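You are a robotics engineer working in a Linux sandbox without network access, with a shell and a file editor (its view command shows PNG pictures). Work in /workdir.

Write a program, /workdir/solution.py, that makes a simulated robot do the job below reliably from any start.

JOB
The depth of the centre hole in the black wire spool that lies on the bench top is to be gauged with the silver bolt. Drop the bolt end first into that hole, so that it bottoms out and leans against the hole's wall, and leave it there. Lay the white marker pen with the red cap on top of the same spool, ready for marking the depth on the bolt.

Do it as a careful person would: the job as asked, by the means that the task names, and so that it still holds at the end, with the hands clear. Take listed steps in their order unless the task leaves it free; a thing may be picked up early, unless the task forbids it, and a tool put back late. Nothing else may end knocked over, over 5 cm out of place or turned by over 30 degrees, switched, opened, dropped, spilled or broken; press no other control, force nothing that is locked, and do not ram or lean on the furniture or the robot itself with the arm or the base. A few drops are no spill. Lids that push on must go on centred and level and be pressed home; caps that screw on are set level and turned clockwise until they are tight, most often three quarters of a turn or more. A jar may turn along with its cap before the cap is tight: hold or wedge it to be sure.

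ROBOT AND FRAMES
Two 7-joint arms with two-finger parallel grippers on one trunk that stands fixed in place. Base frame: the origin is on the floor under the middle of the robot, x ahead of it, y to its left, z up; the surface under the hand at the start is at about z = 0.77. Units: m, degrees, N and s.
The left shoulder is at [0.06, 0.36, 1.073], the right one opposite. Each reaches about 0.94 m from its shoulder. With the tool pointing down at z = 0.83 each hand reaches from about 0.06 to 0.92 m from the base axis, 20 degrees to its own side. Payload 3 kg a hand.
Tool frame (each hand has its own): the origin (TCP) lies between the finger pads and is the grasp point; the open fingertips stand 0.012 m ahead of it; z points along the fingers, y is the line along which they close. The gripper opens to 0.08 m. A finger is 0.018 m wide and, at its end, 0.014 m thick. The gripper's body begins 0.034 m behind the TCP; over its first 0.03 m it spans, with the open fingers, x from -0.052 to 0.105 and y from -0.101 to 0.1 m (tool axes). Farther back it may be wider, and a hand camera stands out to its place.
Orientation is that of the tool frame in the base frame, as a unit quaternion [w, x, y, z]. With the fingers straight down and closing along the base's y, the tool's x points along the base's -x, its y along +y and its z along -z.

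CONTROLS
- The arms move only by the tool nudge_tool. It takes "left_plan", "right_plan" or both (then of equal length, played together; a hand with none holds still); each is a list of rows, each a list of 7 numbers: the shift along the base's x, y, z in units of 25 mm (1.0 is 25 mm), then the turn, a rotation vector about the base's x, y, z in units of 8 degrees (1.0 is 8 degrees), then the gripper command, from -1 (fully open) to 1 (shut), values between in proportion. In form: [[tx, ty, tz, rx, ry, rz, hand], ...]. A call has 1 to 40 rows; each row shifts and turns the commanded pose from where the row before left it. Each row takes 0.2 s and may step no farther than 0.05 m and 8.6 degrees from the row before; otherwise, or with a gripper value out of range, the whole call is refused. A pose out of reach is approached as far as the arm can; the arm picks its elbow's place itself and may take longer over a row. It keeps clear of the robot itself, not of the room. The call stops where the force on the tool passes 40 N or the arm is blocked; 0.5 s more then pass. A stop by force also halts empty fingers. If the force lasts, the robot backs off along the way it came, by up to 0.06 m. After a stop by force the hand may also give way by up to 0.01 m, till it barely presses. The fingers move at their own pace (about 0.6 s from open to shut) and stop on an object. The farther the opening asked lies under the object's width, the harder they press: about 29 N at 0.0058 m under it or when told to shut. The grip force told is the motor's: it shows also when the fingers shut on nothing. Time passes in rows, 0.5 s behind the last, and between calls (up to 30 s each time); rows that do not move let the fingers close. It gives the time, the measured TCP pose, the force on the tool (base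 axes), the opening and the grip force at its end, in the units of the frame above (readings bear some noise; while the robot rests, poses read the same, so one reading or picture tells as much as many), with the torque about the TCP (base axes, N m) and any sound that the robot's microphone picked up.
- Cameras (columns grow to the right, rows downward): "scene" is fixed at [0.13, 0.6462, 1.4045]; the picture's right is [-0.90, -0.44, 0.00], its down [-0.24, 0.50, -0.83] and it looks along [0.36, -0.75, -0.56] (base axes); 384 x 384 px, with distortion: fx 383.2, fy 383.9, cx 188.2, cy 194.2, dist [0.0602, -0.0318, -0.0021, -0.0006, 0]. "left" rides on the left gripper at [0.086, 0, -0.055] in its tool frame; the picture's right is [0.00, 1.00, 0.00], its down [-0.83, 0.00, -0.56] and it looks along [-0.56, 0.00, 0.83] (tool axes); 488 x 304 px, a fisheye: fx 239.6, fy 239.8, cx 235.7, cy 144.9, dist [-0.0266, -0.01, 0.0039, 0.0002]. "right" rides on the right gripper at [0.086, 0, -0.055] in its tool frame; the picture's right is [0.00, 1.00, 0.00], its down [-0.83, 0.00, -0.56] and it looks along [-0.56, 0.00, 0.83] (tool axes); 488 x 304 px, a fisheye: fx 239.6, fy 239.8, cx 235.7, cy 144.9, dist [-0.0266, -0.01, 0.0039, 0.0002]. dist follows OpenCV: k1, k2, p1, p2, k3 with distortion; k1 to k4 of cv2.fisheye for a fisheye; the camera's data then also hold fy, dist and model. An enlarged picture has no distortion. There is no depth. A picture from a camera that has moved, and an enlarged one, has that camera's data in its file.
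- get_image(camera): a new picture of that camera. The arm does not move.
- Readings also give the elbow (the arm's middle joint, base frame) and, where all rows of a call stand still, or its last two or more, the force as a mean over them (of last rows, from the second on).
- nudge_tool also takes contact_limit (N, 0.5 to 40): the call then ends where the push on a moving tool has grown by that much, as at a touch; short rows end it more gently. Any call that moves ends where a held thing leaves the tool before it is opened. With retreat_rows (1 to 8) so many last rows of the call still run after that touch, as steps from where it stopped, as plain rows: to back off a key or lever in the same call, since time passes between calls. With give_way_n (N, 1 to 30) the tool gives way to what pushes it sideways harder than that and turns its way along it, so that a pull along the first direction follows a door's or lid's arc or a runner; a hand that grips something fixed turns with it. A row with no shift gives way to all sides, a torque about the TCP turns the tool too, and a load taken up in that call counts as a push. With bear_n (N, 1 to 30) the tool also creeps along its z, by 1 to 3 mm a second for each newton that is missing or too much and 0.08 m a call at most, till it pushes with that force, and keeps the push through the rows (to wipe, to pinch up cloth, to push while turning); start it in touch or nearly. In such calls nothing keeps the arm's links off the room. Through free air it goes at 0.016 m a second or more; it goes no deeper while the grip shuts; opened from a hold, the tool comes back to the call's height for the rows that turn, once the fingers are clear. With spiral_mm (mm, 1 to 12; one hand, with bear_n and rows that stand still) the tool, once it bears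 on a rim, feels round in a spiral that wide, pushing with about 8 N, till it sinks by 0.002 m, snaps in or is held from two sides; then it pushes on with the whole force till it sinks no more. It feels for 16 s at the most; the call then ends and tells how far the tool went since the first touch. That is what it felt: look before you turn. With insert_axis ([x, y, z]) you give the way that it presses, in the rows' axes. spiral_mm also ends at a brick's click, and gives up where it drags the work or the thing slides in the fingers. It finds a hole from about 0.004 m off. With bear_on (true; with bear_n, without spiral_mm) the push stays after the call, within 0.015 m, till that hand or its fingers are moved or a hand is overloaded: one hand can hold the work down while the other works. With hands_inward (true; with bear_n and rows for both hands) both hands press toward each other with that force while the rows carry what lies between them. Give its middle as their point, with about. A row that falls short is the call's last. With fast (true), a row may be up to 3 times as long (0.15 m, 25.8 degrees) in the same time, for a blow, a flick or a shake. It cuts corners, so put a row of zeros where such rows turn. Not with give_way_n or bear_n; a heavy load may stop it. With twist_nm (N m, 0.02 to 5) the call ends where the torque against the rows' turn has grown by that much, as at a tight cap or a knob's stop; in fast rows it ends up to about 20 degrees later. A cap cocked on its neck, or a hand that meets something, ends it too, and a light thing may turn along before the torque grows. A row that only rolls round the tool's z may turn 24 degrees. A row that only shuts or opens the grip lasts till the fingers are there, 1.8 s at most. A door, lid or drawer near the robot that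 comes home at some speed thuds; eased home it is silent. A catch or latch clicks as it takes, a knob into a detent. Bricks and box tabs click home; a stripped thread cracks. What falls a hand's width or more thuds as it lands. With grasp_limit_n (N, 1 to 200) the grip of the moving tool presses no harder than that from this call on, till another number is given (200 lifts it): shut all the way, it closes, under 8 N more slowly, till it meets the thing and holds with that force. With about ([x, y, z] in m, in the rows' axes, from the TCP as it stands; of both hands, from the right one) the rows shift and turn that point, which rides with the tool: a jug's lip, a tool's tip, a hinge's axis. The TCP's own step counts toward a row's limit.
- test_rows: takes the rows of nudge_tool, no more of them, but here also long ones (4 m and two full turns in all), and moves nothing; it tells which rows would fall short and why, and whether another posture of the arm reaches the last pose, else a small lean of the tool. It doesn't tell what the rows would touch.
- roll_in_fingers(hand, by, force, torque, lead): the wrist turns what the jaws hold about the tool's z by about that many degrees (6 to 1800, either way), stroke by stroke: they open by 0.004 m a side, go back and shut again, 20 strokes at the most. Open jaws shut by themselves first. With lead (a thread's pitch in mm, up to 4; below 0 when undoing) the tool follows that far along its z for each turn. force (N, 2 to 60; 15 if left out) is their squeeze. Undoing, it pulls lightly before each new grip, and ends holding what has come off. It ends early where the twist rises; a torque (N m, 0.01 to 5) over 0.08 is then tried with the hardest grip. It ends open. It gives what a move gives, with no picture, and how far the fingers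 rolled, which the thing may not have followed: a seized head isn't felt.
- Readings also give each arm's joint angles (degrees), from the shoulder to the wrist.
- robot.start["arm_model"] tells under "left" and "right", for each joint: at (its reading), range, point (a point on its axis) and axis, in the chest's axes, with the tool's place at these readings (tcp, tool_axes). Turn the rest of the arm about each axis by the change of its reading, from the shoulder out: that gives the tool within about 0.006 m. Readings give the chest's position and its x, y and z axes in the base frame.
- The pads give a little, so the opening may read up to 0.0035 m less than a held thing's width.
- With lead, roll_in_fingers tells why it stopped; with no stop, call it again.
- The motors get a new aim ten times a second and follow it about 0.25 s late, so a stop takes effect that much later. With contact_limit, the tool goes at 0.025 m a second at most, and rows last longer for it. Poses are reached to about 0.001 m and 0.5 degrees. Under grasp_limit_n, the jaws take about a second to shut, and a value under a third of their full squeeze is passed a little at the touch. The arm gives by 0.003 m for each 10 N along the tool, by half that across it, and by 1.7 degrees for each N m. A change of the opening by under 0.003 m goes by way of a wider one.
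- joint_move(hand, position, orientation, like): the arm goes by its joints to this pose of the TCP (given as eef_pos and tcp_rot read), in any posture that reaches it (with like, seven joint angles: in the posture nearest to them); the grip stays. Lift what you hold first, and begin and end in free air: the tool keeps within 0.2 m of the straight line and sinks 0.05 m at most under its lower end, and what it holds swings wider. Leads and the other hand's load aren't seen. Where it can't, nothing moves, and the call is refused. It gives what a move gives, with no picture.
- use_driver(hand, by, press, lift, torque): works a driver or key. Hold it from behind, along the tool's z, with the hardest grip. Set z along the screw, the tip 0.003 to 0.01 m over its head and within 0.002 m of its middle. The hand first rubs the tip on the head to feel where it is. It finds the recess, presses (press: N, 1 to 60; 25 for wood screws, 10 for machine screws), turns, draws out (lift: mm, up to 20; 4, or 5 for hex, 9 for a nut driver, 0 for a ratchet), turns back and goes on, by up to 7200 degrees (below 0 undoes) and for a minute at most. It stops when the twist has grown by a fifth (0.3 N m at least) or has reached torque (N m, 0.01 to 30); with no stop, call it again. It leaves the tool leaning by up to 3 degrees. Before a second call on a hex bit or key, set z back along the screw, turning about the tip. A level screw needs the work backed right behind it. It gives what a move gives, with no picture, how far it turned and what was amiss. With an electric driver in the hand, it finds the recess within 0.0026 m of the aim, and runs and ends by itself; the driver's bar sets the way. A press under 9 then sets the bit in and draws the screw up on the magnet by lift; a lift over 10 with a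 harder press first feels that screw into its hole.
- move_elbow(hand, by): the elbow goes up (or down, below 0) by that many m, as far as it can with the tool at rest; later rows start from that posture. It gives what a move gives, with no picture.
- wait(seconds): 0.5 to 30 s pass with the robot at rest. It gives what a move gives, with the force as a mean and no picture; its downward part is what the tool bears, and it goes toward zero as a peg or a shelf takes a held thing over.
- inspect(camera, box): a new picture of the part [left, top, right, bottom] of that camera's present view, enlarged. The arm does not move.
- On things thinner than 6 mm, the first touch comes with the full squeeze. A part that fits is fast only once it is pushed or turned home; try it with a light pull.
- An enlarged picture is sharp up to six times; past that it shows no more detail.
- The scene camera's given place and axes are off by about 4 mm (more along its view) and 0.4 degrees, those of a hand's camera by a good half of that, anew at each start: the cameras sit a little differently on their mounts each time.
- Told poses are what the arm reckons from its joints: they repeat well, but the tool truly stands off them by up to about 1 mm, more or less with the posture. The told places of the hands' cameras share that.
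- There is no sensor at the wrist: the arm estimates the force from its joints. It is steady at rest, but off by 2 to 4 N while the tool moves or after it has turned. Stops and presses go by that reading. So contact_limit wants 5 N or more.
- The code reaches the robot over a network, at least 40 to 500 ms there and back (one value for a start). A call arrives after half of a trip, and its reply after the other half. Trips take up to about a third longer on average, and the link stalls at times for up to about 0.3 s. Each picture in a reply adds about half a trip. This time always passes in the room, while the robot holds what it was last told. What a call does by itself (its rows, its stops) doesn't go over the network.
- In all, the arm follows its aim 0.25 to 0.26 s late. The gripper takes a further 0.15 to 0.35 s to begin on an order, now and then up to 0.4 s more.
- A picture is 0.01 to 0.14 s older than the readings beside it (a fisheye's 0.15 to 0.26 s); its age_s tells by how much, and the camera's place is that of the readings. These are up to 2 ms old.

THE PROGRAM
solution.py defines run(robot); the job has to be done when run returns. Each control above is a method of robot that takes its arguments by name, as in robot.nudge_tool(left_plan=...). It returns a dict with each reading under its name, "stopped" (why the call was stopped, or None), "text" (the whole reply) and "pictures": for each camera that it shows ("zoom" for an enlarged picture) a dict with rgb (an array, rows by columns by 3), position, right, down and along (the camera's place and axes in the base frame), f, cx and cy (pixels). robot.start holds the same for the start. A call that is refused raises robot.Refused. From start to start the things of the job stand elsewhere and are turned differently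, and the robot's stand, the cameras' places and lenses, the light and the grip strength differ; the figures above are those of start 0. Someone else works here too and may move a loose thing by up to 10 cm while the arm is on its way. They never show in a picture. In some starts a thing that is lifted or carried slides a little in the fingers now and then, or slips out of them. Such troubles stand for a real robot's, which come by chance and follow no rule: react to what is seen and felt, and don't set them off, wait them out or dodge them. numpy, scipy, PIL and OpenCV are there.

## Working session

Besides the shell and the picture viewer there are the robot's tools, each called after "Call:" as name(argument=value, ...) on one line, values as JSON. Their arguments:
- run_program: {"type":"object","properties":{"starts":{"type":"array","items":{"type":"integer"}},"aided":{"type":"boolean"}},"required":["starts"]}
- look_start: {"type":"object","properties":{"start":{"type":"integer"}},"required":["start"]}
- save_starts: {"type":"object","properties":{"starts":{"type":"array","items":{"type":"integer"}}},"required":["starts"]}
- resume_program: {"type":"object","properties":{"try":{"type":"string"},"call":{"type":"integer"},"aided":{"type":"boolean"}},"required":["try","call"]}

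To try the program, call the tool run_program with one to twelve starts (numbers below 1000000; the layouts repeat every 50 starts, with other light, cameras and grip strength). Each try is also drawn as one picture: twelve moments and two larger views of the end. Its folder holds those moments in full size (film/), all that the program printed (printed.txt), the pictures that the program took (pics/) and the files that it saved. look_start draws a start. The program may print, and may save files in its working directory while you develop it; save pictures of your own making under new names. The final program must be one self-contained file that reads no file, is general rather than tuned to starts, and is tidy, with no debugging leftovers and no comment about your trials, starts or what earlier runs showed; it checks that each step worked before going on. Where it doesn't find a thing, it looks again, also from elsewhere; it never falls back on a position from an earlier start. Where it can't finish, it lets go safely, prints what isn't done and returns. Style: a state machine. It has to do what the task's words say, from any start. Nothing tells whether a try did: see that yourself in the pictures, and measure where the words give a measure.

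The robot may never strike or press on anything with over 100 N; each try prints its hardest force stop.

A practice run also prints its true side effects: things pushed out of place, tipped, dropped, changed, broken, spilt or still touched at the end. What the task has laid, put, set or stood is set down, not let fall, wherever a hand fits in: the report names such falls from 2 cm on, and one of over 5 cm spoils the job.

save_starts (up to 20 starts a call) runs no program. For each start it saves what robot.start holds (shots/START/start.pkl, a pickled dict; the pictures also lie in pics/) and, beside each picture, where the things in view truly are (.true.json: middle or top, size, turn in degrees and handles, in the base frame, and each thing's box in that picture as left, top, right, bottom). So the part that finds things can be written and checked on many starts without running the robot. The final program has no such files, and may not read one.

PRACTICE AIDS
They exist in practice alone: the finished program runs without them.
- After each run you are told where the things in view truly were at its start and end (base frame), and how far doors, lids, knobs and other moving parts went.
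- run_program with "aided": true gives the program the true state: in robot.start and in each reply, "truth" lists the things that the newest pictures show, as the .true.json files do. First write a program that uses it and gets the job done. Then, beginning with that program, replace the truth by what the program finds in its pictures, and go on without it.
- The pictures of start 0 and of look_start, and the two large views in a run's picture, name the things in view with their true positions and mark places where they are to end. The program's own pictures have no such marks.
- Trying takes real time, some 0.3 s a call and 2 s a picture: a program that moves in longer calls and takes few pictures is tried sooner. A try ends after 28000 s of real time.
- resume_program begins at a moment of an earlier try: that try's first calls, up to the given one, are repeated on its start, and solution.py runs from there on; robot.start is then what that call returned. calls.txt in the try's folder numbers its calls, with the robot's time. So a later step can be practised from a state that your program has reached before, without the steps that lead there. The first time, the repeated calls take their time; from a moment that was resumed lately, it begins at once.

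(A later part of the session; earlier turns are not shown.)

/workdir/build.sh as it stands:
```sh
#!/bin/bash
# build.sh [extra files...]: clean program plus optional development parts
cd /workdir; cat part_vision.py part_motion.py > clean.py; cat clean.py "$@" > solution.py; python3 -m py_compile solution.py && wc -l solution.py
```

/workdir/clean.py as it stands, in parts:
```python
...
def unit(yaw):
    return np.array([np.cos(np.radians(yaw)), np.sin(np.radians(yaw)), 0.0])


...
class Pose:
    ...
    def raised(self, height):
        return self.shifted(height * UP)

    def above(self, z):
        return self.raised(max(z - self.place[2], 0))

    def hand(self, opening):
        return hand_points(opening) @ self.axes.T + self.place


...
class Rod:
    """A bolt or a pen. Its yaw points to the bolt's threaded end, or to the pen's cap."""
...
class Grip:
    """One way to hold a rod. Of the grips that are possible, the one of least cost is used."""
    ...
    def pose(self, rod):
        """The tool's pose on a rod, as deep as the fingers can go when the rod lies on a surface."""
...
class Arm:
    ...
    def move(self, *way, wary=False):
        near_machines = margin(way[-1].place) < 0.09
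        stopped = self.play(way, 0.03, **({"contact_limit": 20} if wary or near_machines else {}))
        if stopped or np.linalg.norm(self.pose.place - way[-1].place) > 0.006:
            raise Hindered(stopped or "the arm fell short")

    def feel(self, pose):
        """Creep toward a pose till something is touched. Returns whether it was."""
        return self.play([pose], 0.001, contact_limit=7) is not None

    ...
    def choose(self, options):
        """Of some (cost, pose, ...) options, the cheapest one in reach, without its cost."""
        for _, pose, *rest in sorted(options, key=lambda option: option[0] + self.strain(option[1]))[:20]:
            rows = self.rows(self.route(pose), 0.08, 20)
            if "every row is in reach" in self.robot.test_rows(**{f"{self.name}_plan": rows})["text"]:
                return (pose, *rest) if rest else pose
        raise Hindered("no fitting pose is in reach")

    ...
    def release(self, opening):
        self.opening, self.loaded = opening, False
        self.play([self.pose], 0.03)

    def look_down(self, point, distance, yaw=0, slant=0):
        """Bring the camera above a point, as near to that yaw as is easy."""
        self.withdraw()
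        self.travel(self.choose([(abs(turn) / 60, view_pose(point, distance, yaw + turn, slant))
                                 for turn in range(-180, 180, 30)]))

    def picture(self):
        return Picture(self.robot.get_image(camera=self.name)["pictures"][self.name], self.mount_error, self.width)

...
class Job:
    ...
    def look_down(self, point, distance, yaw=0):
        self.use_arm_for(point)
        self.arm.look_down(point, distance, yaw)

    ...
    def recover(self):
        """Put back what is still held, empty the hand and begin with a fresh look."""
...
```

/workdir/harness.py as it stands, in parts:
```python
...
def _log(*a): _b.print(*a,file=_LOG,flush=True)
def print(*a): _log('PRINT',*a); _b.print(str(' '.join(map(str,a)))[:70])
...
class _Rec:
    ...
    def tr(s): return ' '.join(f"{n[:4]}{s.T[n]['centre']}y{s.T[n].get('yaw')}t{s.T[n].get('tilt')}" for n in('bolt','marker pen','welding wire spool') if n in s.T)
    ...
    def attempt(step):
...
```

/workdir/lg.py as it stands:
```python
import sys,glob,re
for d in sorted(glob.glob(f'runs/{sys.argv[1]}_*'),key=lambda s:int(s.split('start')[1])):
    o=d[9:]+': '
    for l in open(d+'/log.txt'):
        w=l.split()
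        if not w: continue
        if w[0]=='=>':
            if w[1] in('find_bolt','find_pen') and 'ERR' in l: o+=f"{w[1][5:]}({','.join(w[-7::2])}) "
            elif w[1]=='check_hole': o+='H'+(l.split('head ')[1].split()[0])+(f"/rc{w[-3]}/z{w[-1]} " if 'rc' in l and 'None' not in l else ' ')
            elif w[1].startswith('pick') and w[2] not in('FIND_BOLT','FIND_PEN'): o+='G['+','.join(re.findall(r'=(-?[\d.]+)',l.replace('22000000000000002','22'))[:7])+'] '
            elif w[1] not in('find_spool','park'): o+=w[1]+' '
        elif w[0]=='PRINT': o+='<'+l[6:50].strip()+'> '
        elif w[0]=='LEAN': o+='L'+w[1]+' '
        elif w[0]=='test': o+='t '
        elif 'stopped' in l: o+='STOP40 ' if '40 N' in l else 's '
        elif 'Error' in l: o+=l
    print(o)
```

```bash
cd /workdir && python3 lg.py 031; cut -c1-260 runs/031_start14228/log.txt | head -90
```

```text
start14228: L90@0.90 H20.0/rc20.0/z0.834 bolt(-0.5,0.3,0.0,1.0) G[-0.022,0.018,180,28,0.0,0.0,0.0] drop_bolt L15@0.62 H16.3/rc8.5/z0.799 pen(0.4,1.9,0.0,0.1) G[0,0.017,180,0,0,0.0,0.0] lay_pen L15@0.51 H16.3/rc8.5/z0.799 pen(0.8,1.5,0.0,-0.6) <Done: the bolt leans in the hole and the pen> 
STATE find_spool
  mv 471.3 r 20  [0.3802, -0.4497, 1.1004] w 0.08 F [-1.2, 2.0, 0.8] [-33, -42, 15, 151, 11, 70, -25]  | bolt[0.55, -0.051, 0.834]y74.0t3 mark[0.492, -0.307, 0.779]y-168.0t0 weld[0.53, -0.05, 0.797]y-90.0t0
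  mv 474.7 l 13  [0.5132, 0.2204, 1.0929] w 0.0797 F [-1.4, 1.4, -0.8] [-18, 3, 32, 110, 5, 93, 14]  | bolt[0.55, -0.051, 0.834]y74.0t3 mark[0.492, -0.307, 0.779]y-168.0t0 weld[0.53, -0.05, 0.797]y-90.0t0
  pic 1 left
  mv 478.7 l 14  [0.572, -0.0281, 0.9583] w 0.0797 F [-2.9, 0.3, -0.7] [4, 35, 34, 93, 5, 70, 62]  | bolt[0.55, -0.051, 0.834]y74.0t3 mark[0.492, -0.307, 0.779]y-168.0t0 weld[0.53, -0.05, 0.797]y-90.0t0
  pic 2 zoom
=> find_spool CHECK_HOLE 
STATE check_hole
  mv 481.3 l 9  [0.5345, -0.0504, 0.9155] w 0.0797 F [-2.6, -0.1, -0.6] [22, 25, 22, 110, -24, 46, 92]  | bolt[0.55, -0.051, 0.834]y74.0t3 mark[0.492, -0.307, 0.779]y-168.0t0 weld[0.53, -0.05, 0.797]y-90.0t0
  pic 3 zoom
  mv 486.1 l 20  [0.5311, -0.0567, 0.9155] w 0.0797 F [0.3, 0.9, -1.2] [-7, 34, 50, 113, -30, 42, -27]  | bolt[0.55, -0.051, 0.834]y74.0t3 mark[0.492, -0.307, 0.779]y-168.0t0 weld[0.53, -0.05, 0.797]y-90.0t0
  pic 4 zoom
  mv 491.1 l 21  [0.5281, -0.0518, 0.9155] w 0.0797 F [0.1, -0.1, -0.6] [-13, 52, 67, 100, -47, 72, -138]  | bolt[0.55, -0.051, 0.834]y74.0t3 mark[0.492, -0.307, 0.779]y-168.0t0 weld[0.53, -0.05, 0.797]y-90.0t0
  pic 5 zoom
LEAN 90@0.90
=> check_hole FIND_BOLT spool [ 0.5298 -0.0507  0.825 ] mount [-0.1  1.9  1.4] head 20.0 ERR [-0.2 -0.7] rc 20.0 z 0.834
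STATE find_bolt
  mv 499.3 l 32  [0.5135, 0.2195, 1.0915] w 0.0797 F [-3.0, 0.9, -1.1] [-38, 4, 54, 110, 4, 93, 16]  | bolt[0.55, -0.051, 0.834]y74.0t3 mark[0.492, -0.307, 0.779]y-168.0t0 weld[0.53, -0.05, 0.797]y-90.0t0
  pic 6 left
  mv 504.9 l 14  [0.5938, -0.0284, 0.9462] w 0.0797 F [-2.4, 2.0, -2.2] [-5, 44, 46, 88, -7, 70, 68]  | bolt[0.55, -0.051, 0.834]y74.0t3 mark[0.492, -0.307, 0.779]y-168.0t0 weld[0.53, -0.05, 0.797]y-90.0t0
  pic 7 zoom
=> find_bolt PICK_BOLT rod [ 0.5496 -0.0514  0.834 ] 75.0 0.0 ERR along -0.5 across 0.3 z 0.0 yaw 1.0
STATE pick_bolt
  mv 511.4 l 23  [0.5429, -0.0755, 0.8767] w 0.0316 F [-1.9, 0.7, 0.1] [13, 53, 49, 85, -58, 86, -29]  | bolt[0.55, -0.051, 0.834]y74.0t3 mark[0.492, -0.307, 0.779]y-168.0t0 weld[0.53, -0.05, 0.797]y-90.0t0
  mv 512.6 l 3 feel [0.5424, -0.077, 0.8712] w 0.0316 F [0.0, 0.0, 0.4] [13, 53, 49, 86, -58, 86, -29]  | bolt[0.55, -0.051, 0.834]y74.0t3 mark[0.492, -0.307, 0.779]y-168.0t0 weld[0.53, -0.05, 0.797]y-90.0t0
  pic 8 left
  mv 519.9 l 32 feel [0.5426, -0.0767, 0.8412] w 0.0316 F [1.1, -1.1, -1.0] [14, 56, 47, 85, -59, 84, -28]  | bolt[0.55, -0.051, 0.834]y74.0t3 mark[0.492, -0.307, 0.779]y-168.0t0 weld[0.53, -0.05, 0.797]y-90.0t0
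  mv 521.3 l 3  [0.5427, -0.0767, 0.8413] w 0.0183 F [1.1, -0.9, -1.0] [14, 56, 47, 85, -59, 84, -28]  | bolt[0.55, -0.051, 0.834]y74.0t3 mark[0.492, -0.307, 0.779]y-168.0t0 weld[0.53, -0.05, 0.797]y-90.0t0
=> pick_bolt DROP_BOLT Grip(along=-0.022000000000000002, width=0.018, turn=180, pitch=28, roll=0.0, skew=0.0, back=0.0, slack=0.014, cost=0)
STATE drop_bolt
  mv 525.0 l 15  [0.5301, -0.0026, 0.9198] w 0.0183 F [2.6, -0.7, -2.2] [-44, 62, 73, 128, -48, 21, -37]  | bolt[0.531, 0.0, 0.892]y87.0t70 mark[0.492, -0.307, 0.779]y-168.0t0 weld[0.53, -0.05, 0.797]y-90.0t0
  pic 9 left
  mv 526.8 l 5  [0.5301, -0.0524, 0.9037] w 0.0183 F [3.5, -1.7, -3.8] [-33, 62, 68, 123, -48, 18, -34]  | bolt[0.53, -0.05, 0.876]y87.0t70 mark[0.492, -0.307, 0.779]y-168.0t0 weld[0.53, -0.05, 0.797]y-90.0t0
  mv 535.4 l 40 feel [0.5304, -0.0526, 0.8637] w 0.0183 F [-0.9, 0.2, 0.9] [-30, 64, 63, 121, -52, 15, -34]  | bolt[0.531, -0.05, 0.836]y87.0t70 mark[0.492, -0.307, 0.779]y-168.0t0 weld[0.53, -0.05, 0.797]y-90.0t0
  mv 538.5 l 12 feel [0.5302, -0.0522, 0.8536] w 0.0183 F [0.7, 0.4, -0.7] [-30, 65, 62, 121, -52, 14, -34]  | bolt[0.531, -0.05, 0.826]y87.0t70 mark[0.492, -0.307, 0.779]y-168.0t0 weld[0.53, -0.05, 0.797]y-90.0t0
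  mv 540.1 l 3  [0.5302, -0.0522, 0.8536] w 0.0363 F [0.8, 0.3, 0.0] [-30, 65, 62, 121, -52, 14, -34]  | bolt[0.538, -0.053, 0.799]y124.0t80 mark[0.492, -0.307, 0.779]y-168.0t0 weld[0.53, -0.05, 0.797]y-90.0t0
=> drop_bolt FIND_SPOOL 
STATE find_spool
  mv 541.3 l 3  [0.53, -0.0526, 0.8746] w 0.0363 F [-1.7, -0.2, 0.4] [-31, 64, 64, 122, -51, 16, -34]  | bolt[0.538, -0.053, 0.799]y124.0t80 mark[0.492, -0.307, 0.779]y-168.0t0 weld[0.53, -0.05, 0.797]y-90.0t0
  mv 547.1 l 23  [0.5756, -0.0237, 1.0235] w 0.08 F [-5.4, 2.1, 0.5] [-5, 34, 46, 89, 0, 76, 67]  | bolt[0.538, -0.053, 0.799]y124.0t80 mark[0.492, -0.307, 0.779]y-168.0t0 weld[0.53, -0.05, 0.797]y-90.0t0
  pic 10 left
  mv 549.6 l 7  [0.5778, -0.0249, 0.9575] w 0.08 F [-4.6, 1.9, 0.9] [-4, 39, 43, 92, -2, 70, 66]  | bolt[0.538, -0.053, 0.799]y124.0t80 mark[0.492, -0.307, 0.779]y-168.0t0 weld[0.53, -0.05, 0.797]y-90.0t0
  pic 11 zoom
=> find_spool CHECK_HOLE 
STATE check_hole
  mv 552.2 l 9  [0.5337, -0.0499, 0.9157] w 0.08 F [-3.8, 2.3, 1.4] [14, 27, 30, 110, -28, 48, 95]  | bolt[0.538, -0.053, 0.799]y124.0t80 mark[0.492, -0.307, 0.779]y-168.0t0 weld[0.53, -0.05, 0.797]y-90.0t0
  pic 12 zoom
  mv 557.3 l 21  [0.5304, -0.0544, 0.916] w 0.08 F [1.2, 1.1, -0.3] [-14, 39, 58, 112, -38, 45, -23]  | bolt[0.538, -0.053, 0.799]y124.0t80 mark[0.492, -0.307, 0.779]y-168.0t0 weld[0.53, -0.05, 0.797]y-90.0t0
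  pic 13 zoom
  mv 562.1 l 20  [0.527, -0.0499, 0.9137] w 0.08 F [0.7, 0.1, 0.5] [-16, 57, 72, 100, -52, 74, -135]  | bolt[0.538, -0.053, 0.799]y124.0t80 mark[0.492, -0.307, 0.779]y-168.0t0 weld[0.53, -0.05, 0.797]y-90.0t0
  pic 14 zoom
LEAN 15@0.62
=> check_hole FIND_PEN spool [ 0.5298 -0.0508  0.825 ] mount [0.  2.  1.3] head 16.3 ERR [-0.2 -0.8] rc 8.5 z 0.799
STATE find_pen
  mv 570.2 l 32  [0.3809, 0.4514, 1.1016] w 0.08 F [-3.3, 1.4, -1.4] [-140, 59, 136, 148, -36, 83, 18]  | bolt[0.538, -0.053, 0.799]y124.0t80 mark[0.492, -0.307, 0.779]y-168.0t0 weld[0.53, -0.05, 0.797]y-90.0t0
  mv 573.5 r 13  [0.5132, -0.2202, 1.0926] w 0.08 F [-2.0, 0.0, 1.3] [-26, 3, 41, 110, 5, 93, 14]  | bolt[0.538, -0.053, 0.799]y124.0t80 mark[0.492, -0.307, 0.779]y-168.0t0 weld[0.53, -0.05, 0.797]y-90.0t0
  pic 15 right
  mv 578.2 r 13  [0.5323, -0.0527, 0.9153] w 0.08 F [-2.8, 1.0, 1.7] [-4, 19, 39, 124, -29, 43, 97]  | bolt[0.538, -0.053, 0.799]y124.0t80 mark[0.492, -0.307, 0.779]y-168.0t0 weld[0.53, -0.05, 0.797]y-90.0t0
  pic 16 zoom
  mv 583.2 r 21  [0.5308, -0.0475, 0.9161] w 0.08 F [-1.2, 0.2, -0.4] [-32, 32, 65, 126, -36, 40, -22]  | bolt[0.538, -0.053, 0.799]y124.0t80 mark[0.492, -0.307, 0.779]y-168.0t0 weld[0.53, -0.05, 0.797]y-90.0t0
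  pic 17 zoom
  mv 588.0 r 20  [0.5259, -0.0525, 0.9141] w 0.08 F [-1.7, 1.1, -0.3] [-34, 53, 77, 115, -53, 71, -131]  | bolt[0.538, -0.053, 0.799]y124.0t80 mark[0.492, -0.307, 0.779]y-168.0t0 weld[0.53, -0.05, 0.797]y-90.0t0
  pic 18 zoom
  mv 595.2 r 31  [0.5442, -0.3091, 0.9111] w 0.08 F [-2.4, 2.0, 2.4] [-45, 27, 53, 118, -17, 73, 19]  | bolt[0.538, -0.053, 0.799]y124.0t80 mark[0.492, -0.307, 0.779]y-168.0t0 weld[0.53, -0.05, 0.797]y-90.0t0
  pic 19 zoom
  mv 597.1 r 5  [0.5447, -0.3794, 0.9115] w 0.08 F [-1.4, 1.6, 0.1] [-50, 26, 51, 118, -19, 73, 13]  | bolt[0.538, -0.053, 0.799]y124.0t80 mark[0.492, -0.307, 0.779]y-168.0t0 weld[0.53, -0.05, 0.797]y-90.0t0
  pic 20 zoom
=> find_pen PICK_PEN rod [ 0.492 -0.309  0.779] -167.9 0.0 ERR along 0.4 across 1.9 z 0.0 yaw 0.1
STATE pick_pen
  mv 600.5 r 8  [0.4921, -0.3088, 0.8748] w 0.0307 F [-2.9, 1.9, 2.3] [-59, 6, 64, 150, -12, 28, 4]  | bolt[0.538, -0.053, 0.799]y124.0t80 mark[0.492, -0.307, 0.779]y-168.0t0 weld[0.53, -0.05, 0.797]y-90.0t0
  mv 604.0 r 5 feel [0.4917, -0.3089, 0.8135] w 0.0307 F [0.1, -0.6, 0.2] [-44, 20, 44, 147, -38, 23, 22]  | bolt[0.538, -0.053, 0.799]y124.0t80 mark[0.492, -0.307, 0.779]y-168.0t0 weld[0.53, -0.05, 0.797]y-90.0t0
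  pic 21 right
  mv 611.1 r 32 feel [0.4918, -0.3087, 0.7839] w 0.0307 F [-0.1, 0.1, -0.8] [-38, 25, 36, 145, -46, 21, 28]  | bolt[0.538, -0.053, 0.799]y124.0t80 mark[0.492, -0.307, 0.779]y-168.0t0 weld[0.53, -0.05, 0.797]y-90.0t0
  mv 612.8 r 3  [0.4917, -0.3088, 0.7838] w 0.0155 F [-0.4, 0.0, -0.8] [-38, 25, 36, 145, -46, 20, 28]  | bolt[0.538, -0.053, 0.799]y124.0t80 mark[0.492, -0.308, 0.779]y-168.0t2 weld[0.53, -0.05, 0.797]y-90.0t0
=> pick_pen LAY_PEN Grip(along=0, width=0.017, turn=180, pitch=0, roll=0, skew=0.0, back=0.0, slack=0.014, cost=0.0)
STATE lay_pen
  mv 617.1 r 18  [0.5197, -0.0098, 0.8752] w 0.0155 F [0.3, -0.3, -1.2] [-11, 32, 50, 120, -36, 44, 46]  | bolt[0.538, -0.053, 0.799]y124.0t80 mark[0.52, -0.008, 0.871]y-165.0t2 weld[0.53, -0.05, 0.797]y-90.0t0
  pic 22 right
  mv 619.0 r 5  [0.5187, -0.0086, 0.8752] w 0.0155 F [0.4, -0.7, -1.1] [-11, 32, 50, 120, -36, 44, 46]  | bolt[0.538, -0.053, 0.799]y124.0t80 mark[0.519, -0.007, 0.871]y-165.0t2 weld[0.53, -0.05, 0.797]y-90.0t0
  mv 620.2 r 3 feel [0.5192, -0.0097, 0.8689] w 0.0155 F [-0.6, 1.3, -0.3] [-11, 33, 49, 120, -37, 43, 47]  | bolt[0.538, -0.053, 0.799]y124.0t80 mark[0.52, -0.008, 0.865]y-165.0t2 weld[0.53, -0.05, 0.797]y-90.0t0
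  mv 627.2 r 32 feel [0.5198, -0.0096, 0.8388] w 0.0155 F [0.1, 0.0, -0.1] [-8, 36, 45, 119, -40, 41, 48]  | bolt[0.538, -0.053, 0.799]y124.0t80 mark[0.52, -0.008, 0.834]y-165.0t2 weld[0.53, -0.05, 0.797]y-90.0t0
  mv 628.9 r 3  [0.5198, -0.0096, 0.8388] w 0.0257 F [-0.2, 0.0, 0.9] [-8, 36, 45, 119, -40, 41, 48]  | bolt[0.538, -0.053, 0.799]y124.0t80 mark[0.521, -0.009, 0.834]y-165.0t0 weld[0.53, -0.05, 0.797]y-90.0t0
=> lay_pen FIND_SPOOL 
STATE find_spool
  mv 630.3 r 4  [0.5196, -0.0098, 0.8743] w 0.0257 F [1.0, -2.3, -0.3] [-10, 32, 49, 120, -35, 44, 46]  | bolt[0.538, -0.053, 0.799]y124.0t80 mark[0.521, -0.009, 0.834]y-165.0t0 weld[0.53, -0.05, 0.797]y-90.0t0
  mv 633.7 r 10  [0.5837, -0.0503, 1.0234] w 0.08 F [-0.1, -1.5, 0.5] [-11, 38, 51, 84, -13, 92, 40]  | bolt[0.538, -0.053, 0.799]y124.0t80 mark[0.521, -0.009, 0.834]y-165.0t0 weld[0.53, -0.05, 0.797]y-90.0t0
  pic 23 right
  mv 636.2 r 7  [0.5843, -0.0541, 0.9581] w 0.08 F [1.2, -0.1, 1.6] [-12, 42, 50, 89, -16, 84, 41]  | bolt[0.538, -0.053, 0.799]y124.0t80 mark[0.521, -0.009, 0.834]y-165.0t0 weld[0.53, -0.05, 0.797]y-90.0t0
  pic 24 zoom
=> find_spool CHECK_HOLE 
```

View /workdir/runs/031_start14228/film.png

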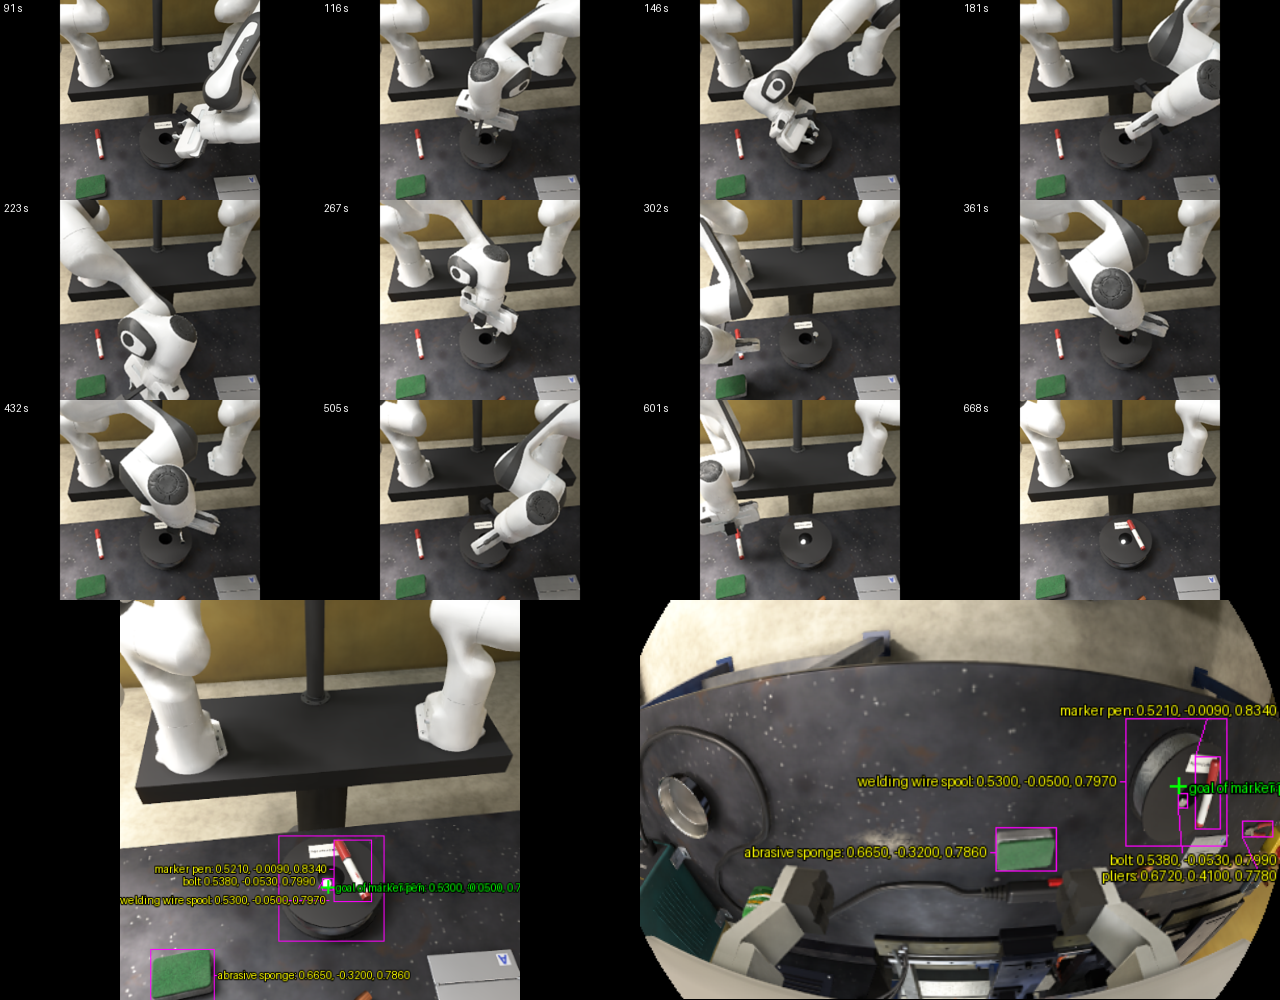

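```bash
cd /workdir && ls runs | grep -E '^03[01]|^028_start47|^029_start47'; cut -c1-250 runs/030_start14228/log.txt | sed -e 's/F \[.*\]  |/|/' -e 's/mark.*//' | tail -n 150 | grep -vE '^  pic' | cut -c1-130 | head -130; wc -l runs/030_start14228/calls.txt
```

```text
028_start47
029_start47
030_start14228
031_start14228
  mv 915.2 r 3  [0.4873, -0.0531, 0.8382] w 0.0 | bolt[0.52, -0.052, 0.798]y-32.0t94 
  mv 922.2 r 32 feel [0.5173, -0.0504, 0.838] w 0.0 | bolt[0.527, -0.051, 0.799]y3.0t100 
=> tip_bolt FIND_SPOOL 
STATE find_spool
  mv 923.6 r 4  [0.5171, -0.0504, 0.8748] w 0.0 | bolt[0.52, -0.052, 0.798]y-32.0t94 
  mv 926.9 r 10  [0.5837, -0.0502, 1.0228] w 0.0797 | bolt[0.52, -0.052, 0.798]y-32.0t94 
  mv 929.6 r 7  [0.5836, -0.0513, 0.9579] w 0.0797 | bolt[0.52, -0.052, 0.798]y-32.0t94 
=> find_spool CHECK_HOLE 
STATE check_hole
  mv 932.8 r 12  [0.5336, -0.0527, 0.9157] w 0.0797 | bolt[0.52, -0.052, 0.798]y-32.0t94 
  mv 937.8 r 21  [0.5301, -0.0478, 0.9155] w 0.0797 | bolt[0.52, -0.052, 0.798]y-32.0t94 
  mv 942.6 r 20  [0.5276, -0.0526, 0.9155] w 0.0797 | bolt[0.52, -0.052, 0.798]y-32.0t94 
LEAN 5@0.33
=> check_hole TIP_BOLT spool [ 0.5305 -0.0507  0.825 ] mount [-3.   1.6  2. ] head 11.3 ERR [ 0.5 -0.7] rc 10.2 z 0.798
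STATE tip_bolt
  mv 951.1 r 30  [0.488, -0.0547, 0.874] w 0.0 | bolt[0.52, -0.052, 0.798]y-32.0t94 
  mv 952.4 r 3 feel [0.4871, -0.0552, 0.8673] w 0.0 | bolt[0.52, -0.052, 0.798]y-32.0t94 
  mv 959.9 r 39 feel [0.4873, -0.0544, 0.8371] w 0.0 F [2.1, -1.2, 0.8] [5, 22, 28, 132, -21, 30, 45] stopped in row 35 (right han
  mv 961.1 r 3  [0.4872, -0.055, 0.8377] w 0.0 | bolt[0.52, -0.052, 0.798]y-32.0t94 
  mv 968.0 r 31 feel [0.5163, -0.0521, 0.8376] w 0.0 | bolt[0.526, -0.051, 0.799]y2.0t100 
=> tip_bolt FIND_SPOOL 
STATE find_spool
  mv 969.4 r 4  [0.5164, -0.0521, 0.8753] w 0.0 | bolt[0.52, -0.052, 0.798]y-32.0t94 
  mv 972.9 r 10  [0.5831, -0.0509, 1.0226] w 0.0797 | bolt[0.52, -0.052, 0.798]y-32.0t94 
  mv 975.5 r 7  [0.5847, -0.0516, 0.9586] w 0.0797 | bolt[0.52, -0.052, 0.798]y-32.0t94 
=> find_spool CHECK_HOLE 
STATE check_hole
  mv 978.7 r 12  [0.5333, -0.0533, 0.9153] w 0.0797 | bolt[0.52, -0.052, 0.798]y-32.0t94 
  mv 983.8 r 21  [0.5314, -0.0489, 0.915] w 0.0797 | bolt[0.52, -0.052, 0.798]y-32.0t94 
  mv 988.8 r 21  [0.5258, -0.052, 0.915] w 0.0797 | bolt[0.52, -0.052, 0.798]y-32.0t94 
LEAN 5@0.31
=> check_hole TIP_BOLT spool [ 0.5305 -0.0508  0.825 ] mount [-2.9  1.5  1.9] head 11.3 ERR [ 0.5 -0.8] rc 10.2 z 0.798
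STATE tip_bolt
  mv 997.7 r 30  [0.487, -0.0544, 0.8763] w 0.0 | bolt[0.52, -0.052, 0.798]y-32.0t94 
  mv 999.1 r 3 feel [0.4874, -0.0537, 0.8666] w 0.0 | bolt[0.52, -0.052, 0.798]y-32.0t94 
  mv 1006.4 r 38 feel [0.4869, -0.0536, 0.8372] w 0.0 F [-0.3, -0.9, -0.3] [8, 22, 26, 132, -20, 30, 46] stopped in row 33 (right 
  mv 1007.7 r 3  [0.487, -0.0537, 0.8382] w 0.0 | bolt[0.52, -0.052, 0.798]y-32.0t94 
  mv 1014.5 r 31 feel [0.516, -0.0511, 0.8378] w 0.0 | bolt[0.526, -0.051, 0.799]y2.0t100 
=> tip_bolt FIND_SPOOL 
STATE find_spool
  mv 1015.9 r 4  [0.516, -0.051, 0.8755] w 0.0 | bolt[0.52, -0.052, 0.798]y-32.0t94 
  mv 1019.2 r 10  [0.5837, -0.051, 1.0228] w 0.0797 | bolt[0.52, -0.052, 0.798]y-32.0t94 
  mv 1021.8 r 7  [0.5832, -0.0518, 0.9583] w 0.0797 | bolt[0.52, -0.052, 0.798]y-32.0t94 
=> find_spool CHECK_HOLE 
STATE check_hole
  mv 1025.0 r 12  [0.5331, -0.0528, 0.915] w 0.0797 | bolt[0.52, -0.052, 0.798]y-32.0t94 
  mv 1029.9 r 20  [0.5315, -0.0487, 0.9153] w 0.0797 | bolt[0.52, -0.052, 0.798]y-32.0t94 
  mv 1034.9 r 21  [0.5268, -0.0524, 0.9149] w 0.0797 | bolt[0.52, -0.052, 0.798]y-32.0t94 
LEAN @0.30
=> check_hole TIP_BOLT spool [ 0.5305 -0.0506  0.825 ] mount [-2.9  1.6  1.9] head 11.1 ERR [ 0.5 -0.6] rc 10.2 z 0.798
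STATE tip_bolt
  mv 1043.7 r 30  [0.4869, -0.0544, 0.8757] w 0.0 | bolt[0.52, -0.052, 0.798]y-32.0t94 
  mv 1045.1 r 3 feel [0.487, -0.0543, 0.8673] w 0.0 | bolt[0.52, -0.052, 0.798]y-32.0t94 
  mv 1052.7 r 39 feel [0.4876, -0.0546, 0.8372] w 0.0 F [-1.4, 1.9, 0.2] [10, 22, 24, 132, -18, 30, 44] stopped in row 34 (right h
  mv 1053.9 r 3  [0.4876, -0.0545, 0.8382] w 0.0 | bolt[0.52, -0.052, 0.798]y-32.0t94 
  mv 1060.9 r 32 feel [0.5179, -0.0512, 0.838] w 0.0 | bolt[0.527, -0.051, 0.799]y3.0t101 
=> tip_bolt FIND_SPOOL 
STATE find_spool
  mv 1062.3 r 4  [0.5176, -0.0512, 0.8746] w 0.0 | bolt[0.52, -0.052, 0.798]y-32.0t94 
  mv 1065.7 r 10  [0.583, -0.0511, 1.0226] w 0.08 | bolt[0.52, -0.052, 0.798]y-32.0t94 
  mv 1068.3 r 7  [0.5836, -0.0514, 0.9581] w 0.08 | bolt[0.52, -0.052, 0.798]y-32.0t94 
=> find_spool CHECK_HOLE 
STATE check_hole
  mv 1071.6 r 12  [0.5327, -0.0532, 0.9153] w 0.08 | bolt[0.52, -0.052, 0.798]y-32.0t94 
  mv 1076.4 r 20  [0.5309, -0.0463, 0.9149] w 0.08 | bolt[0.52, -0.052, 0.798]y-32.0t94 
  mv 1081.4 r 21  [0.5275, -0.0518, 0.9151] w 0.08 | bolt[0.52, -0.052, 0.798]y-32.0t94 
LEAN 5@0.35
=> check_hole TIP_BOLT spool [ 0.5306 -0.0507  0.825 ] mount [-2.9  1.5  1.8] head 11.3 ERR [ 0.6 -0.7] rc 10.2 z 0.798
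STATE tip_bolt
  mv 1089.8 r 30  [0.4889, -0.0543, 0.8759] w 0.0 | bolt[0.52, -0.052, 0.798]y-32.0t94 
  mv 1091.2 r 3 feel [0.4874, -0.0549, 0.8668] w 0.0 | bolt[0.52, -0.052, 0.798]y-32.0t94 
  mv 1098.7 r 38 feel [0.4871, -0.0548, 0.837] w 0.0 F [1.8, -0.9, -0.1] [11, 21, 23, 132, -16, 30, 42] stopped in row 34 (right h
  mv 1099.9 r 3  [0.4872, -0.0548, 0.8383] w 0.0 | bolt[0.52, -0.052, 0.798]y-32.0t94 
  mv 1106.7 r 31 feel [0.5162, -0.0523, 0.838] w 0.0 | bolt[0.526, -0.051, 0.799]y2.0t100 
=> tip_bolt FIND_SPOOL 
STATE find_spool
  mv 1108.2 r 4  [0.5158, -0.0521, 0.8746] w 0.0 | bolt[0.52, -0.052, 0.798]y-31.0t94 
  mv 1111.5 r 10  [0.5839, -0.0509, 1.023] w 0.08 | bolt[0.52, -0.052, 0.798]y-31.0t94 
  mv 1114.1 r 7  [0.582, -0.0521, 0.9581] w 0.08 | bolt[0.52, -0.052, 0.798]y-31.0t94 
=> find_spool CHECK_HOLE 
STATE check_hole
  mv 1117.3 r 12  [0.5329, -0.0524, 0.9152] w 0.08 | bolt[0.52, -0.052, 0.798]y-31.0t94 
  mv 1122.3 r 21  [0.5312, -0.0474, 0.9149] w 0.08 | bolt[0.52, -0.052, 0.798]y-31.0t94 
  mv 1127.4 r 21  [0.5262, -0.0527, 0.9152] w 0.08 | bolt[0.52, -0.052, 0.798]y-31.0t94 
LEAN 8@0.32
=> check_hole TIP_BOLT spool [ 0.5306 -0.0507  0.825 ] mount [-3.   1.6  1.9] head 11.3 ERR [ 0.6 -0.7] rc 10.2 z 0.798
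STATE tip_bolt
  mv 1136.0 r 30  [0.4874, -0.0526, 0.8753] w 0.0 | bolt[0.52, -0.052, 0.798]y-31.0t94 
  mv 1137.3 r 3 feel [0.4871, -0.0539, 0.8673] w 0.0 | bolt[0.52, -0.052, 0.798]y-31.0t94 
  mv 1145.0 r 39 feel [0.4876, -0.0541, 0.8374] w 0.0 F [0.7, -1.0, -1.0] [14, 21, 21, 132, -15, 29, 42] stopped in row 35 (right 
  mv 1146.2 r 3  [0.4866, -0.054, 0.8383] w 0.0 | bolt[0.52, -0.052, 0.798]y-31.0t94 
  mv 1153.2 r 32 feel [0.5167, -0.051, 0.838] w 0.0 | bolt[0.526, -0.051, 0.799]y3.0t100 
=> tip_bolt FIND_SPOOL 
STATE find_spool
  mv 1154.6 r 4  [0.5166, -0.051, 0.8747] w 0.0 | bolt[0.52, -0.052, 0.798]y-31.0t94 
  mv 1158.0 r 10  [0.5838, -0.0508, 1.0229] w 0.08 | bolt[0.52, -0.052, 0.798]y-31.0t94 
  mv 1160.7 r 7  [0.5827, -0.0514, 0.958] w 0.08 | bolt[0.52, -0.052, 0.798]y-31.0t94 
=> find_spool CHECK_HOLE 
STATE check_hole
  mv 1163.9 r 12  [0.5326, -0.0529, 0.9147] w 0.08 | bolt[0.52, -0.052, 0.798]y-31.0t94 
  mv 1168.8 r 21  [0.5312, -0.048, 0.9147] w 0.08 | bolt[0.52, -0.052, 0.798]y-31.0t94 
  mv 1173.7 r 20  [0.526, -0.051, 0.9149] w 0.08 | bolt[0.52, -0.052, 0.798]y-31.0t94 
LEAN 8@0.33
=> check_hole TIP_BOLT spool [ 0.5305 -0.0507  0.825 ] mount [-2.9  1.5  1.8] head 11.2 ERR [ 0.5 -0.7] rc 10.2 z 0.798
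STATE tip_bolt
  mv 1182.3 r 30  [0.487, -0.0537, 0.8756] w 0.0 | bolt[0.52, -0.052, 0.798]y-31.0t94 
  mv 1183.7 r 3 feel [0.4876, -0.0537, 0.8673] w 0.0 | bolt[0.52, -0.052, 0.798]y-31.0t94 
  mv 1190.9 r 39 feel [0.4878, -0.054, 0.8374] w 0.0 F [-1.7, 0.9, 1.5] [15, 21, 19, 132, -14, 29, 41] stopped in row 33 (right ha
  mv 1192.1 r 3  [0.4878, -0.0543, 0.8381] w 0.0 | bolt[0.52, -0.052, 0.798]y-31.0t94 
  mv 1199.1 r 32 feel [0.5174, -0.0512, 0.8377] w 0.0 | bolt[0.527, -0.051, 0.799]y3.0t101 
=> tip_bolt FIND_SPOOL 
STATE recover
  mv 1200.7 r 3  [0.5174, -0.0511, 0.8377] w 0.0319 | bolt[0.52, -0.052, 0.798]y-31.0t94 
=> recover FIND_SPOOL 
PRINT Not done: the bolt is not seen to lean in the hole.
PRINT Not done: the pen is not seen to lie on the spool.
STATE park
  mv 1202.2 r 4  [0.5171, -0.051, 0.8751] w 0.0319 | bolt[0.52, -0.052, 0.798]y-31.0t94 
  mv 1207.8 r 20  [0.3797, -0.4493, 1.1005] w 0.08 | bolt[0.52, -0.052, 0.798]y-31.0t94 
=> park None 
523 runs/030_start14228/calls.txt
```

```bash
cd /workdir && grep -E ' 92[0-9]\.[0-9] s' runs/030_start14228/calls.txt; grep -n 't9[0-9]\|t10[0-9]' runs/030_start14228/log.txt | head -4 | cut -c1-200; head -3 runs/030_start14228/calls.txt; grep -n 't9[0-9]\|t10[0-9]' runs/028_start47/log.txt | head -4 | cut -c1-200; sed -n 112,118p runs/028_start47/calls.txt
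```

```text
406 922.2 s nudge_tool
407 923.6 s nudge_tool
408 923.7 s test_rows
409 926.9 s nudge_tool
410 927.0 s get_image
411 927.5 s test_rows
412 929.6 s nudge_tool
413 929.7 s inspect
176:  mv 459.4 r 40  [0.5526, -0.0461, 0.8933] w 0.0 F [-1.5, 0.7, 0.3] [-4, 40, 46, 98, -32, 78, 4] stopped in row 22 (right hand): the held thing left the tool; the commanded pose is now th | bolt[0
180:  mv 461.3 r 3  [0.5521, -0.046, 0.8938] w 0.0319 F [-1.5, 0.6, -0.1] [-4, 40, 46, 98, -32, 78, 4]  | bolt[0.52, -0.052, 0.798]y-32.0t94 mark[0.492, -0.307, 0.779]y-168.0t0 weld[0.53, -0.05, 0.797
183:  mv 465.1 r 11  [0.584, -0.0509, 1.0229] w 0.08 F [-3.0, 1.4, 1.8] [-6, 35, 44, 84, -8, 91, 38]  | bolt[0.52, -0.052, 0.798]y-32.0t94 mark[0.492, -0.307, 0.779]y-168.0t0 weld[0.53, -0.05, 0.797]y
185:  mv 467.8 r 7  [0.582, -0.0511, 0.9574] w 0.08 F [-2.5, 1.8, 1.7] [-6, 38, 42, 89, -10, 83, 37]  | bolt[0.52, -0.052, 0.798]y-32.0t94 mark[0.492, -0.307, 0.779]y-168.0t0 weld[0.53, -0.05, 0.797]y
1 3.0 s nudge_tool
2 3.1 s test_rows
3 5.3 s nudge_tool
31:  mv 63.0 l 33  [0.3668, -0.0064, 0.8981] w 0.0082 F [-2.8, -1.2, -1.0] [34, 40, 35, 102, -46, 110, -13]  | bolt[0.369, 0.002, 0.873]y-81.0t93 mark[0.408, -0.164, 0.779]y-8.0t0 weld[0.405, 0.017, 0
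32:  mv 71.8 l 40 feel [0.3668, -0.006, 0.8787] w 0.0082 F [0.9, 0.2, -0.8] [34, 42, 35, 101, -46, 109, -12]  | bolt[0.369, 0.002, 0.854]y-81.0t93 mark[0.408, -0.164, 0.779]y-8.0t0 weld[0.405, 0.017, 
33:  mv 73.5 l 11 feel [0.3668, -0.0063, 0.8782] w 0.0082 F [-0.7, 0.3, 0.2] [35, 42, 34, 101, -46, 109, -12] stopped in row 5 (left hand): the force on the tool changed by as much as was asked; the c
34:  mv 74.8 l 3  [0.3668, -0.0063, 0.8782] w 0.0122 F [-0.5, 0.5, -0.6] [35, 42, 34, 101, -46, 109, -12]  | bolt[0.369, 0.002, 0.853]y-84.0t94 mark[0.408, -0.164, 0.779]y-8.0t0 weld[0.405, 0.017, 0.7
112 257.1 s nudge_tool
113 258.8 s nudge_tool
114 259.1 s test_rows
115 265.0 s nudge_tool
116 265.2 s get_image
117 265.8 s test_rows
118 267.9 s nudge_tool
```

```bash
cd /workdir && cat x_stand.py; cat x_upright.py
```

```text
def _prelude(job,rec):
    """Stand the bolt on end with the robot itself, then let the program carry on."""
    b0=np.array(rec.T['bolt']['centre'])
    kind=min(_KINDS,key=lambda k:apart(_KINDS[k][0],b0)); _log('KIND',kind); _b.print('KIND',kind)
    _,ring,az,up=_KINDS[kind]
    for s in(job.find_spool,job.check_hole): job.attempt(s)
    th=job.bolt; G=th.grips
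    for i in range(8):
        th.grips=[Grip(0.003-HEAD_OFFSET,.018,0,-30)] if up else [Grip(.022,.009,180,-30)]
        job.attempt(job.find_bolt); job.attempt(job.pick_bolt); th.grips=G
        arm=job.arm; S=job.spool
        if not arm.loaded: job.recover(); continue
        g=job.grip
        try:
            mid=at_height(S+ring*unit(az),(.825 if ring<.1 else .77)+.027)
            opts=[]
            for y in range(0,360,20):
                p=g.pose(Rod(mid,y,-86 if up else 94))
                if g.clears(Rod(mid,y,-86 if up else 94),S): opts.append((0,p))
            p=arm.choose(opts)
            arm.move(arm.pose.above(.93),p.above(.93),p.raised(.02)); arm.play([p.raised(-.004)],.0005,contact_limit=5)
            arm.release(g.width+.003); arm.release(g.width+.025); arm.move(arm.pose.raised(.12))
            job.thing.last_place=mid
            arm.look_down(mid,.3); arm.picture()
            if rec.T['bolt']['centre'][2]>mid[2]-.008: break
        except Hindered as e: _log('prelude',e); job.recover()
    _log('=> PLACED x',rec.tr()); _b.print('PLACED',rec.T['bolt']['centre'])
_KINDS={'spool_head':((.495,.348),.06,120,0),'spool_edge':((.58,.248),.088,60,1),'bench_up':((.477,.295),.28,90,1),'bench_head':((.589,.243),.25,100,0),'foot_up':((.523,.202),.125,90,1),'spool_head2':((.439,.268),.04,200,0)}
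DROP_LEAN=1; DROP_OFFSET=float(np.random.default_rng().choice([0.0,.008,.013]))
def _prelude(job,rec):
    job.find_pen=lambda:State.DONE
    job.find_pen.__name__='stub'
    _log('=> OFFSET x',DROP_OFFSET)
```

```bash
cd /workdir && cat > x_head.py <<'E'

def _prelude(job,rec):
    """Put the bolt head first into the hole with the robot itself, then let the program carry on."""
    rng=np.random.default_rng(); lean=float(rng.choice([0,0,5,12,20])); off=float(rng.choice([0,.005,.01]))
    for s in(job.find_spool,job.check_hole): job.attempt(s)
    th=job.bolt; G=th.grips
    for i in range(5):
        th.grips=[Grip(.022,.009,180,-30)]
        job.attempt(job.find_bolt); job.attempt(job.pick_bolt); th.grips=G
        arm=job.arm; S=job.spool
        if not arm.loaded: job.recover(); continue
        g=job.grip
        try:
            opts=[]
            for y in range(0,360,20):
                p=g.pose(Rod(S+off*unit(y),y,94-lean))
                opts.append((0,p.raised(S[2]+.003-p.hand(g.opening)[:,2].min())))
            p=arm.choose(opts)
            arm.move(arm.pose.above(.93),p.above(.93),p.raised(.05)); arm.feel(p)
            arm.release(g.width+.02); arm.move(arm.pose.raised(.12))
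            job.thing.last_place=S
            arm.look_down(S,.3); arm.picture()
            break
        except Hindered as e: _log('prelude',e); job.recover()
    _log('=> PLACED x',lean,off,rec.tr()); b=rec.T['bolt']; _b.print('PLACED',lean,off,b['centre'],b.get('tilt'))
E
./build.sh harness.py x_head.py
```

```text
1184 solution.py
```

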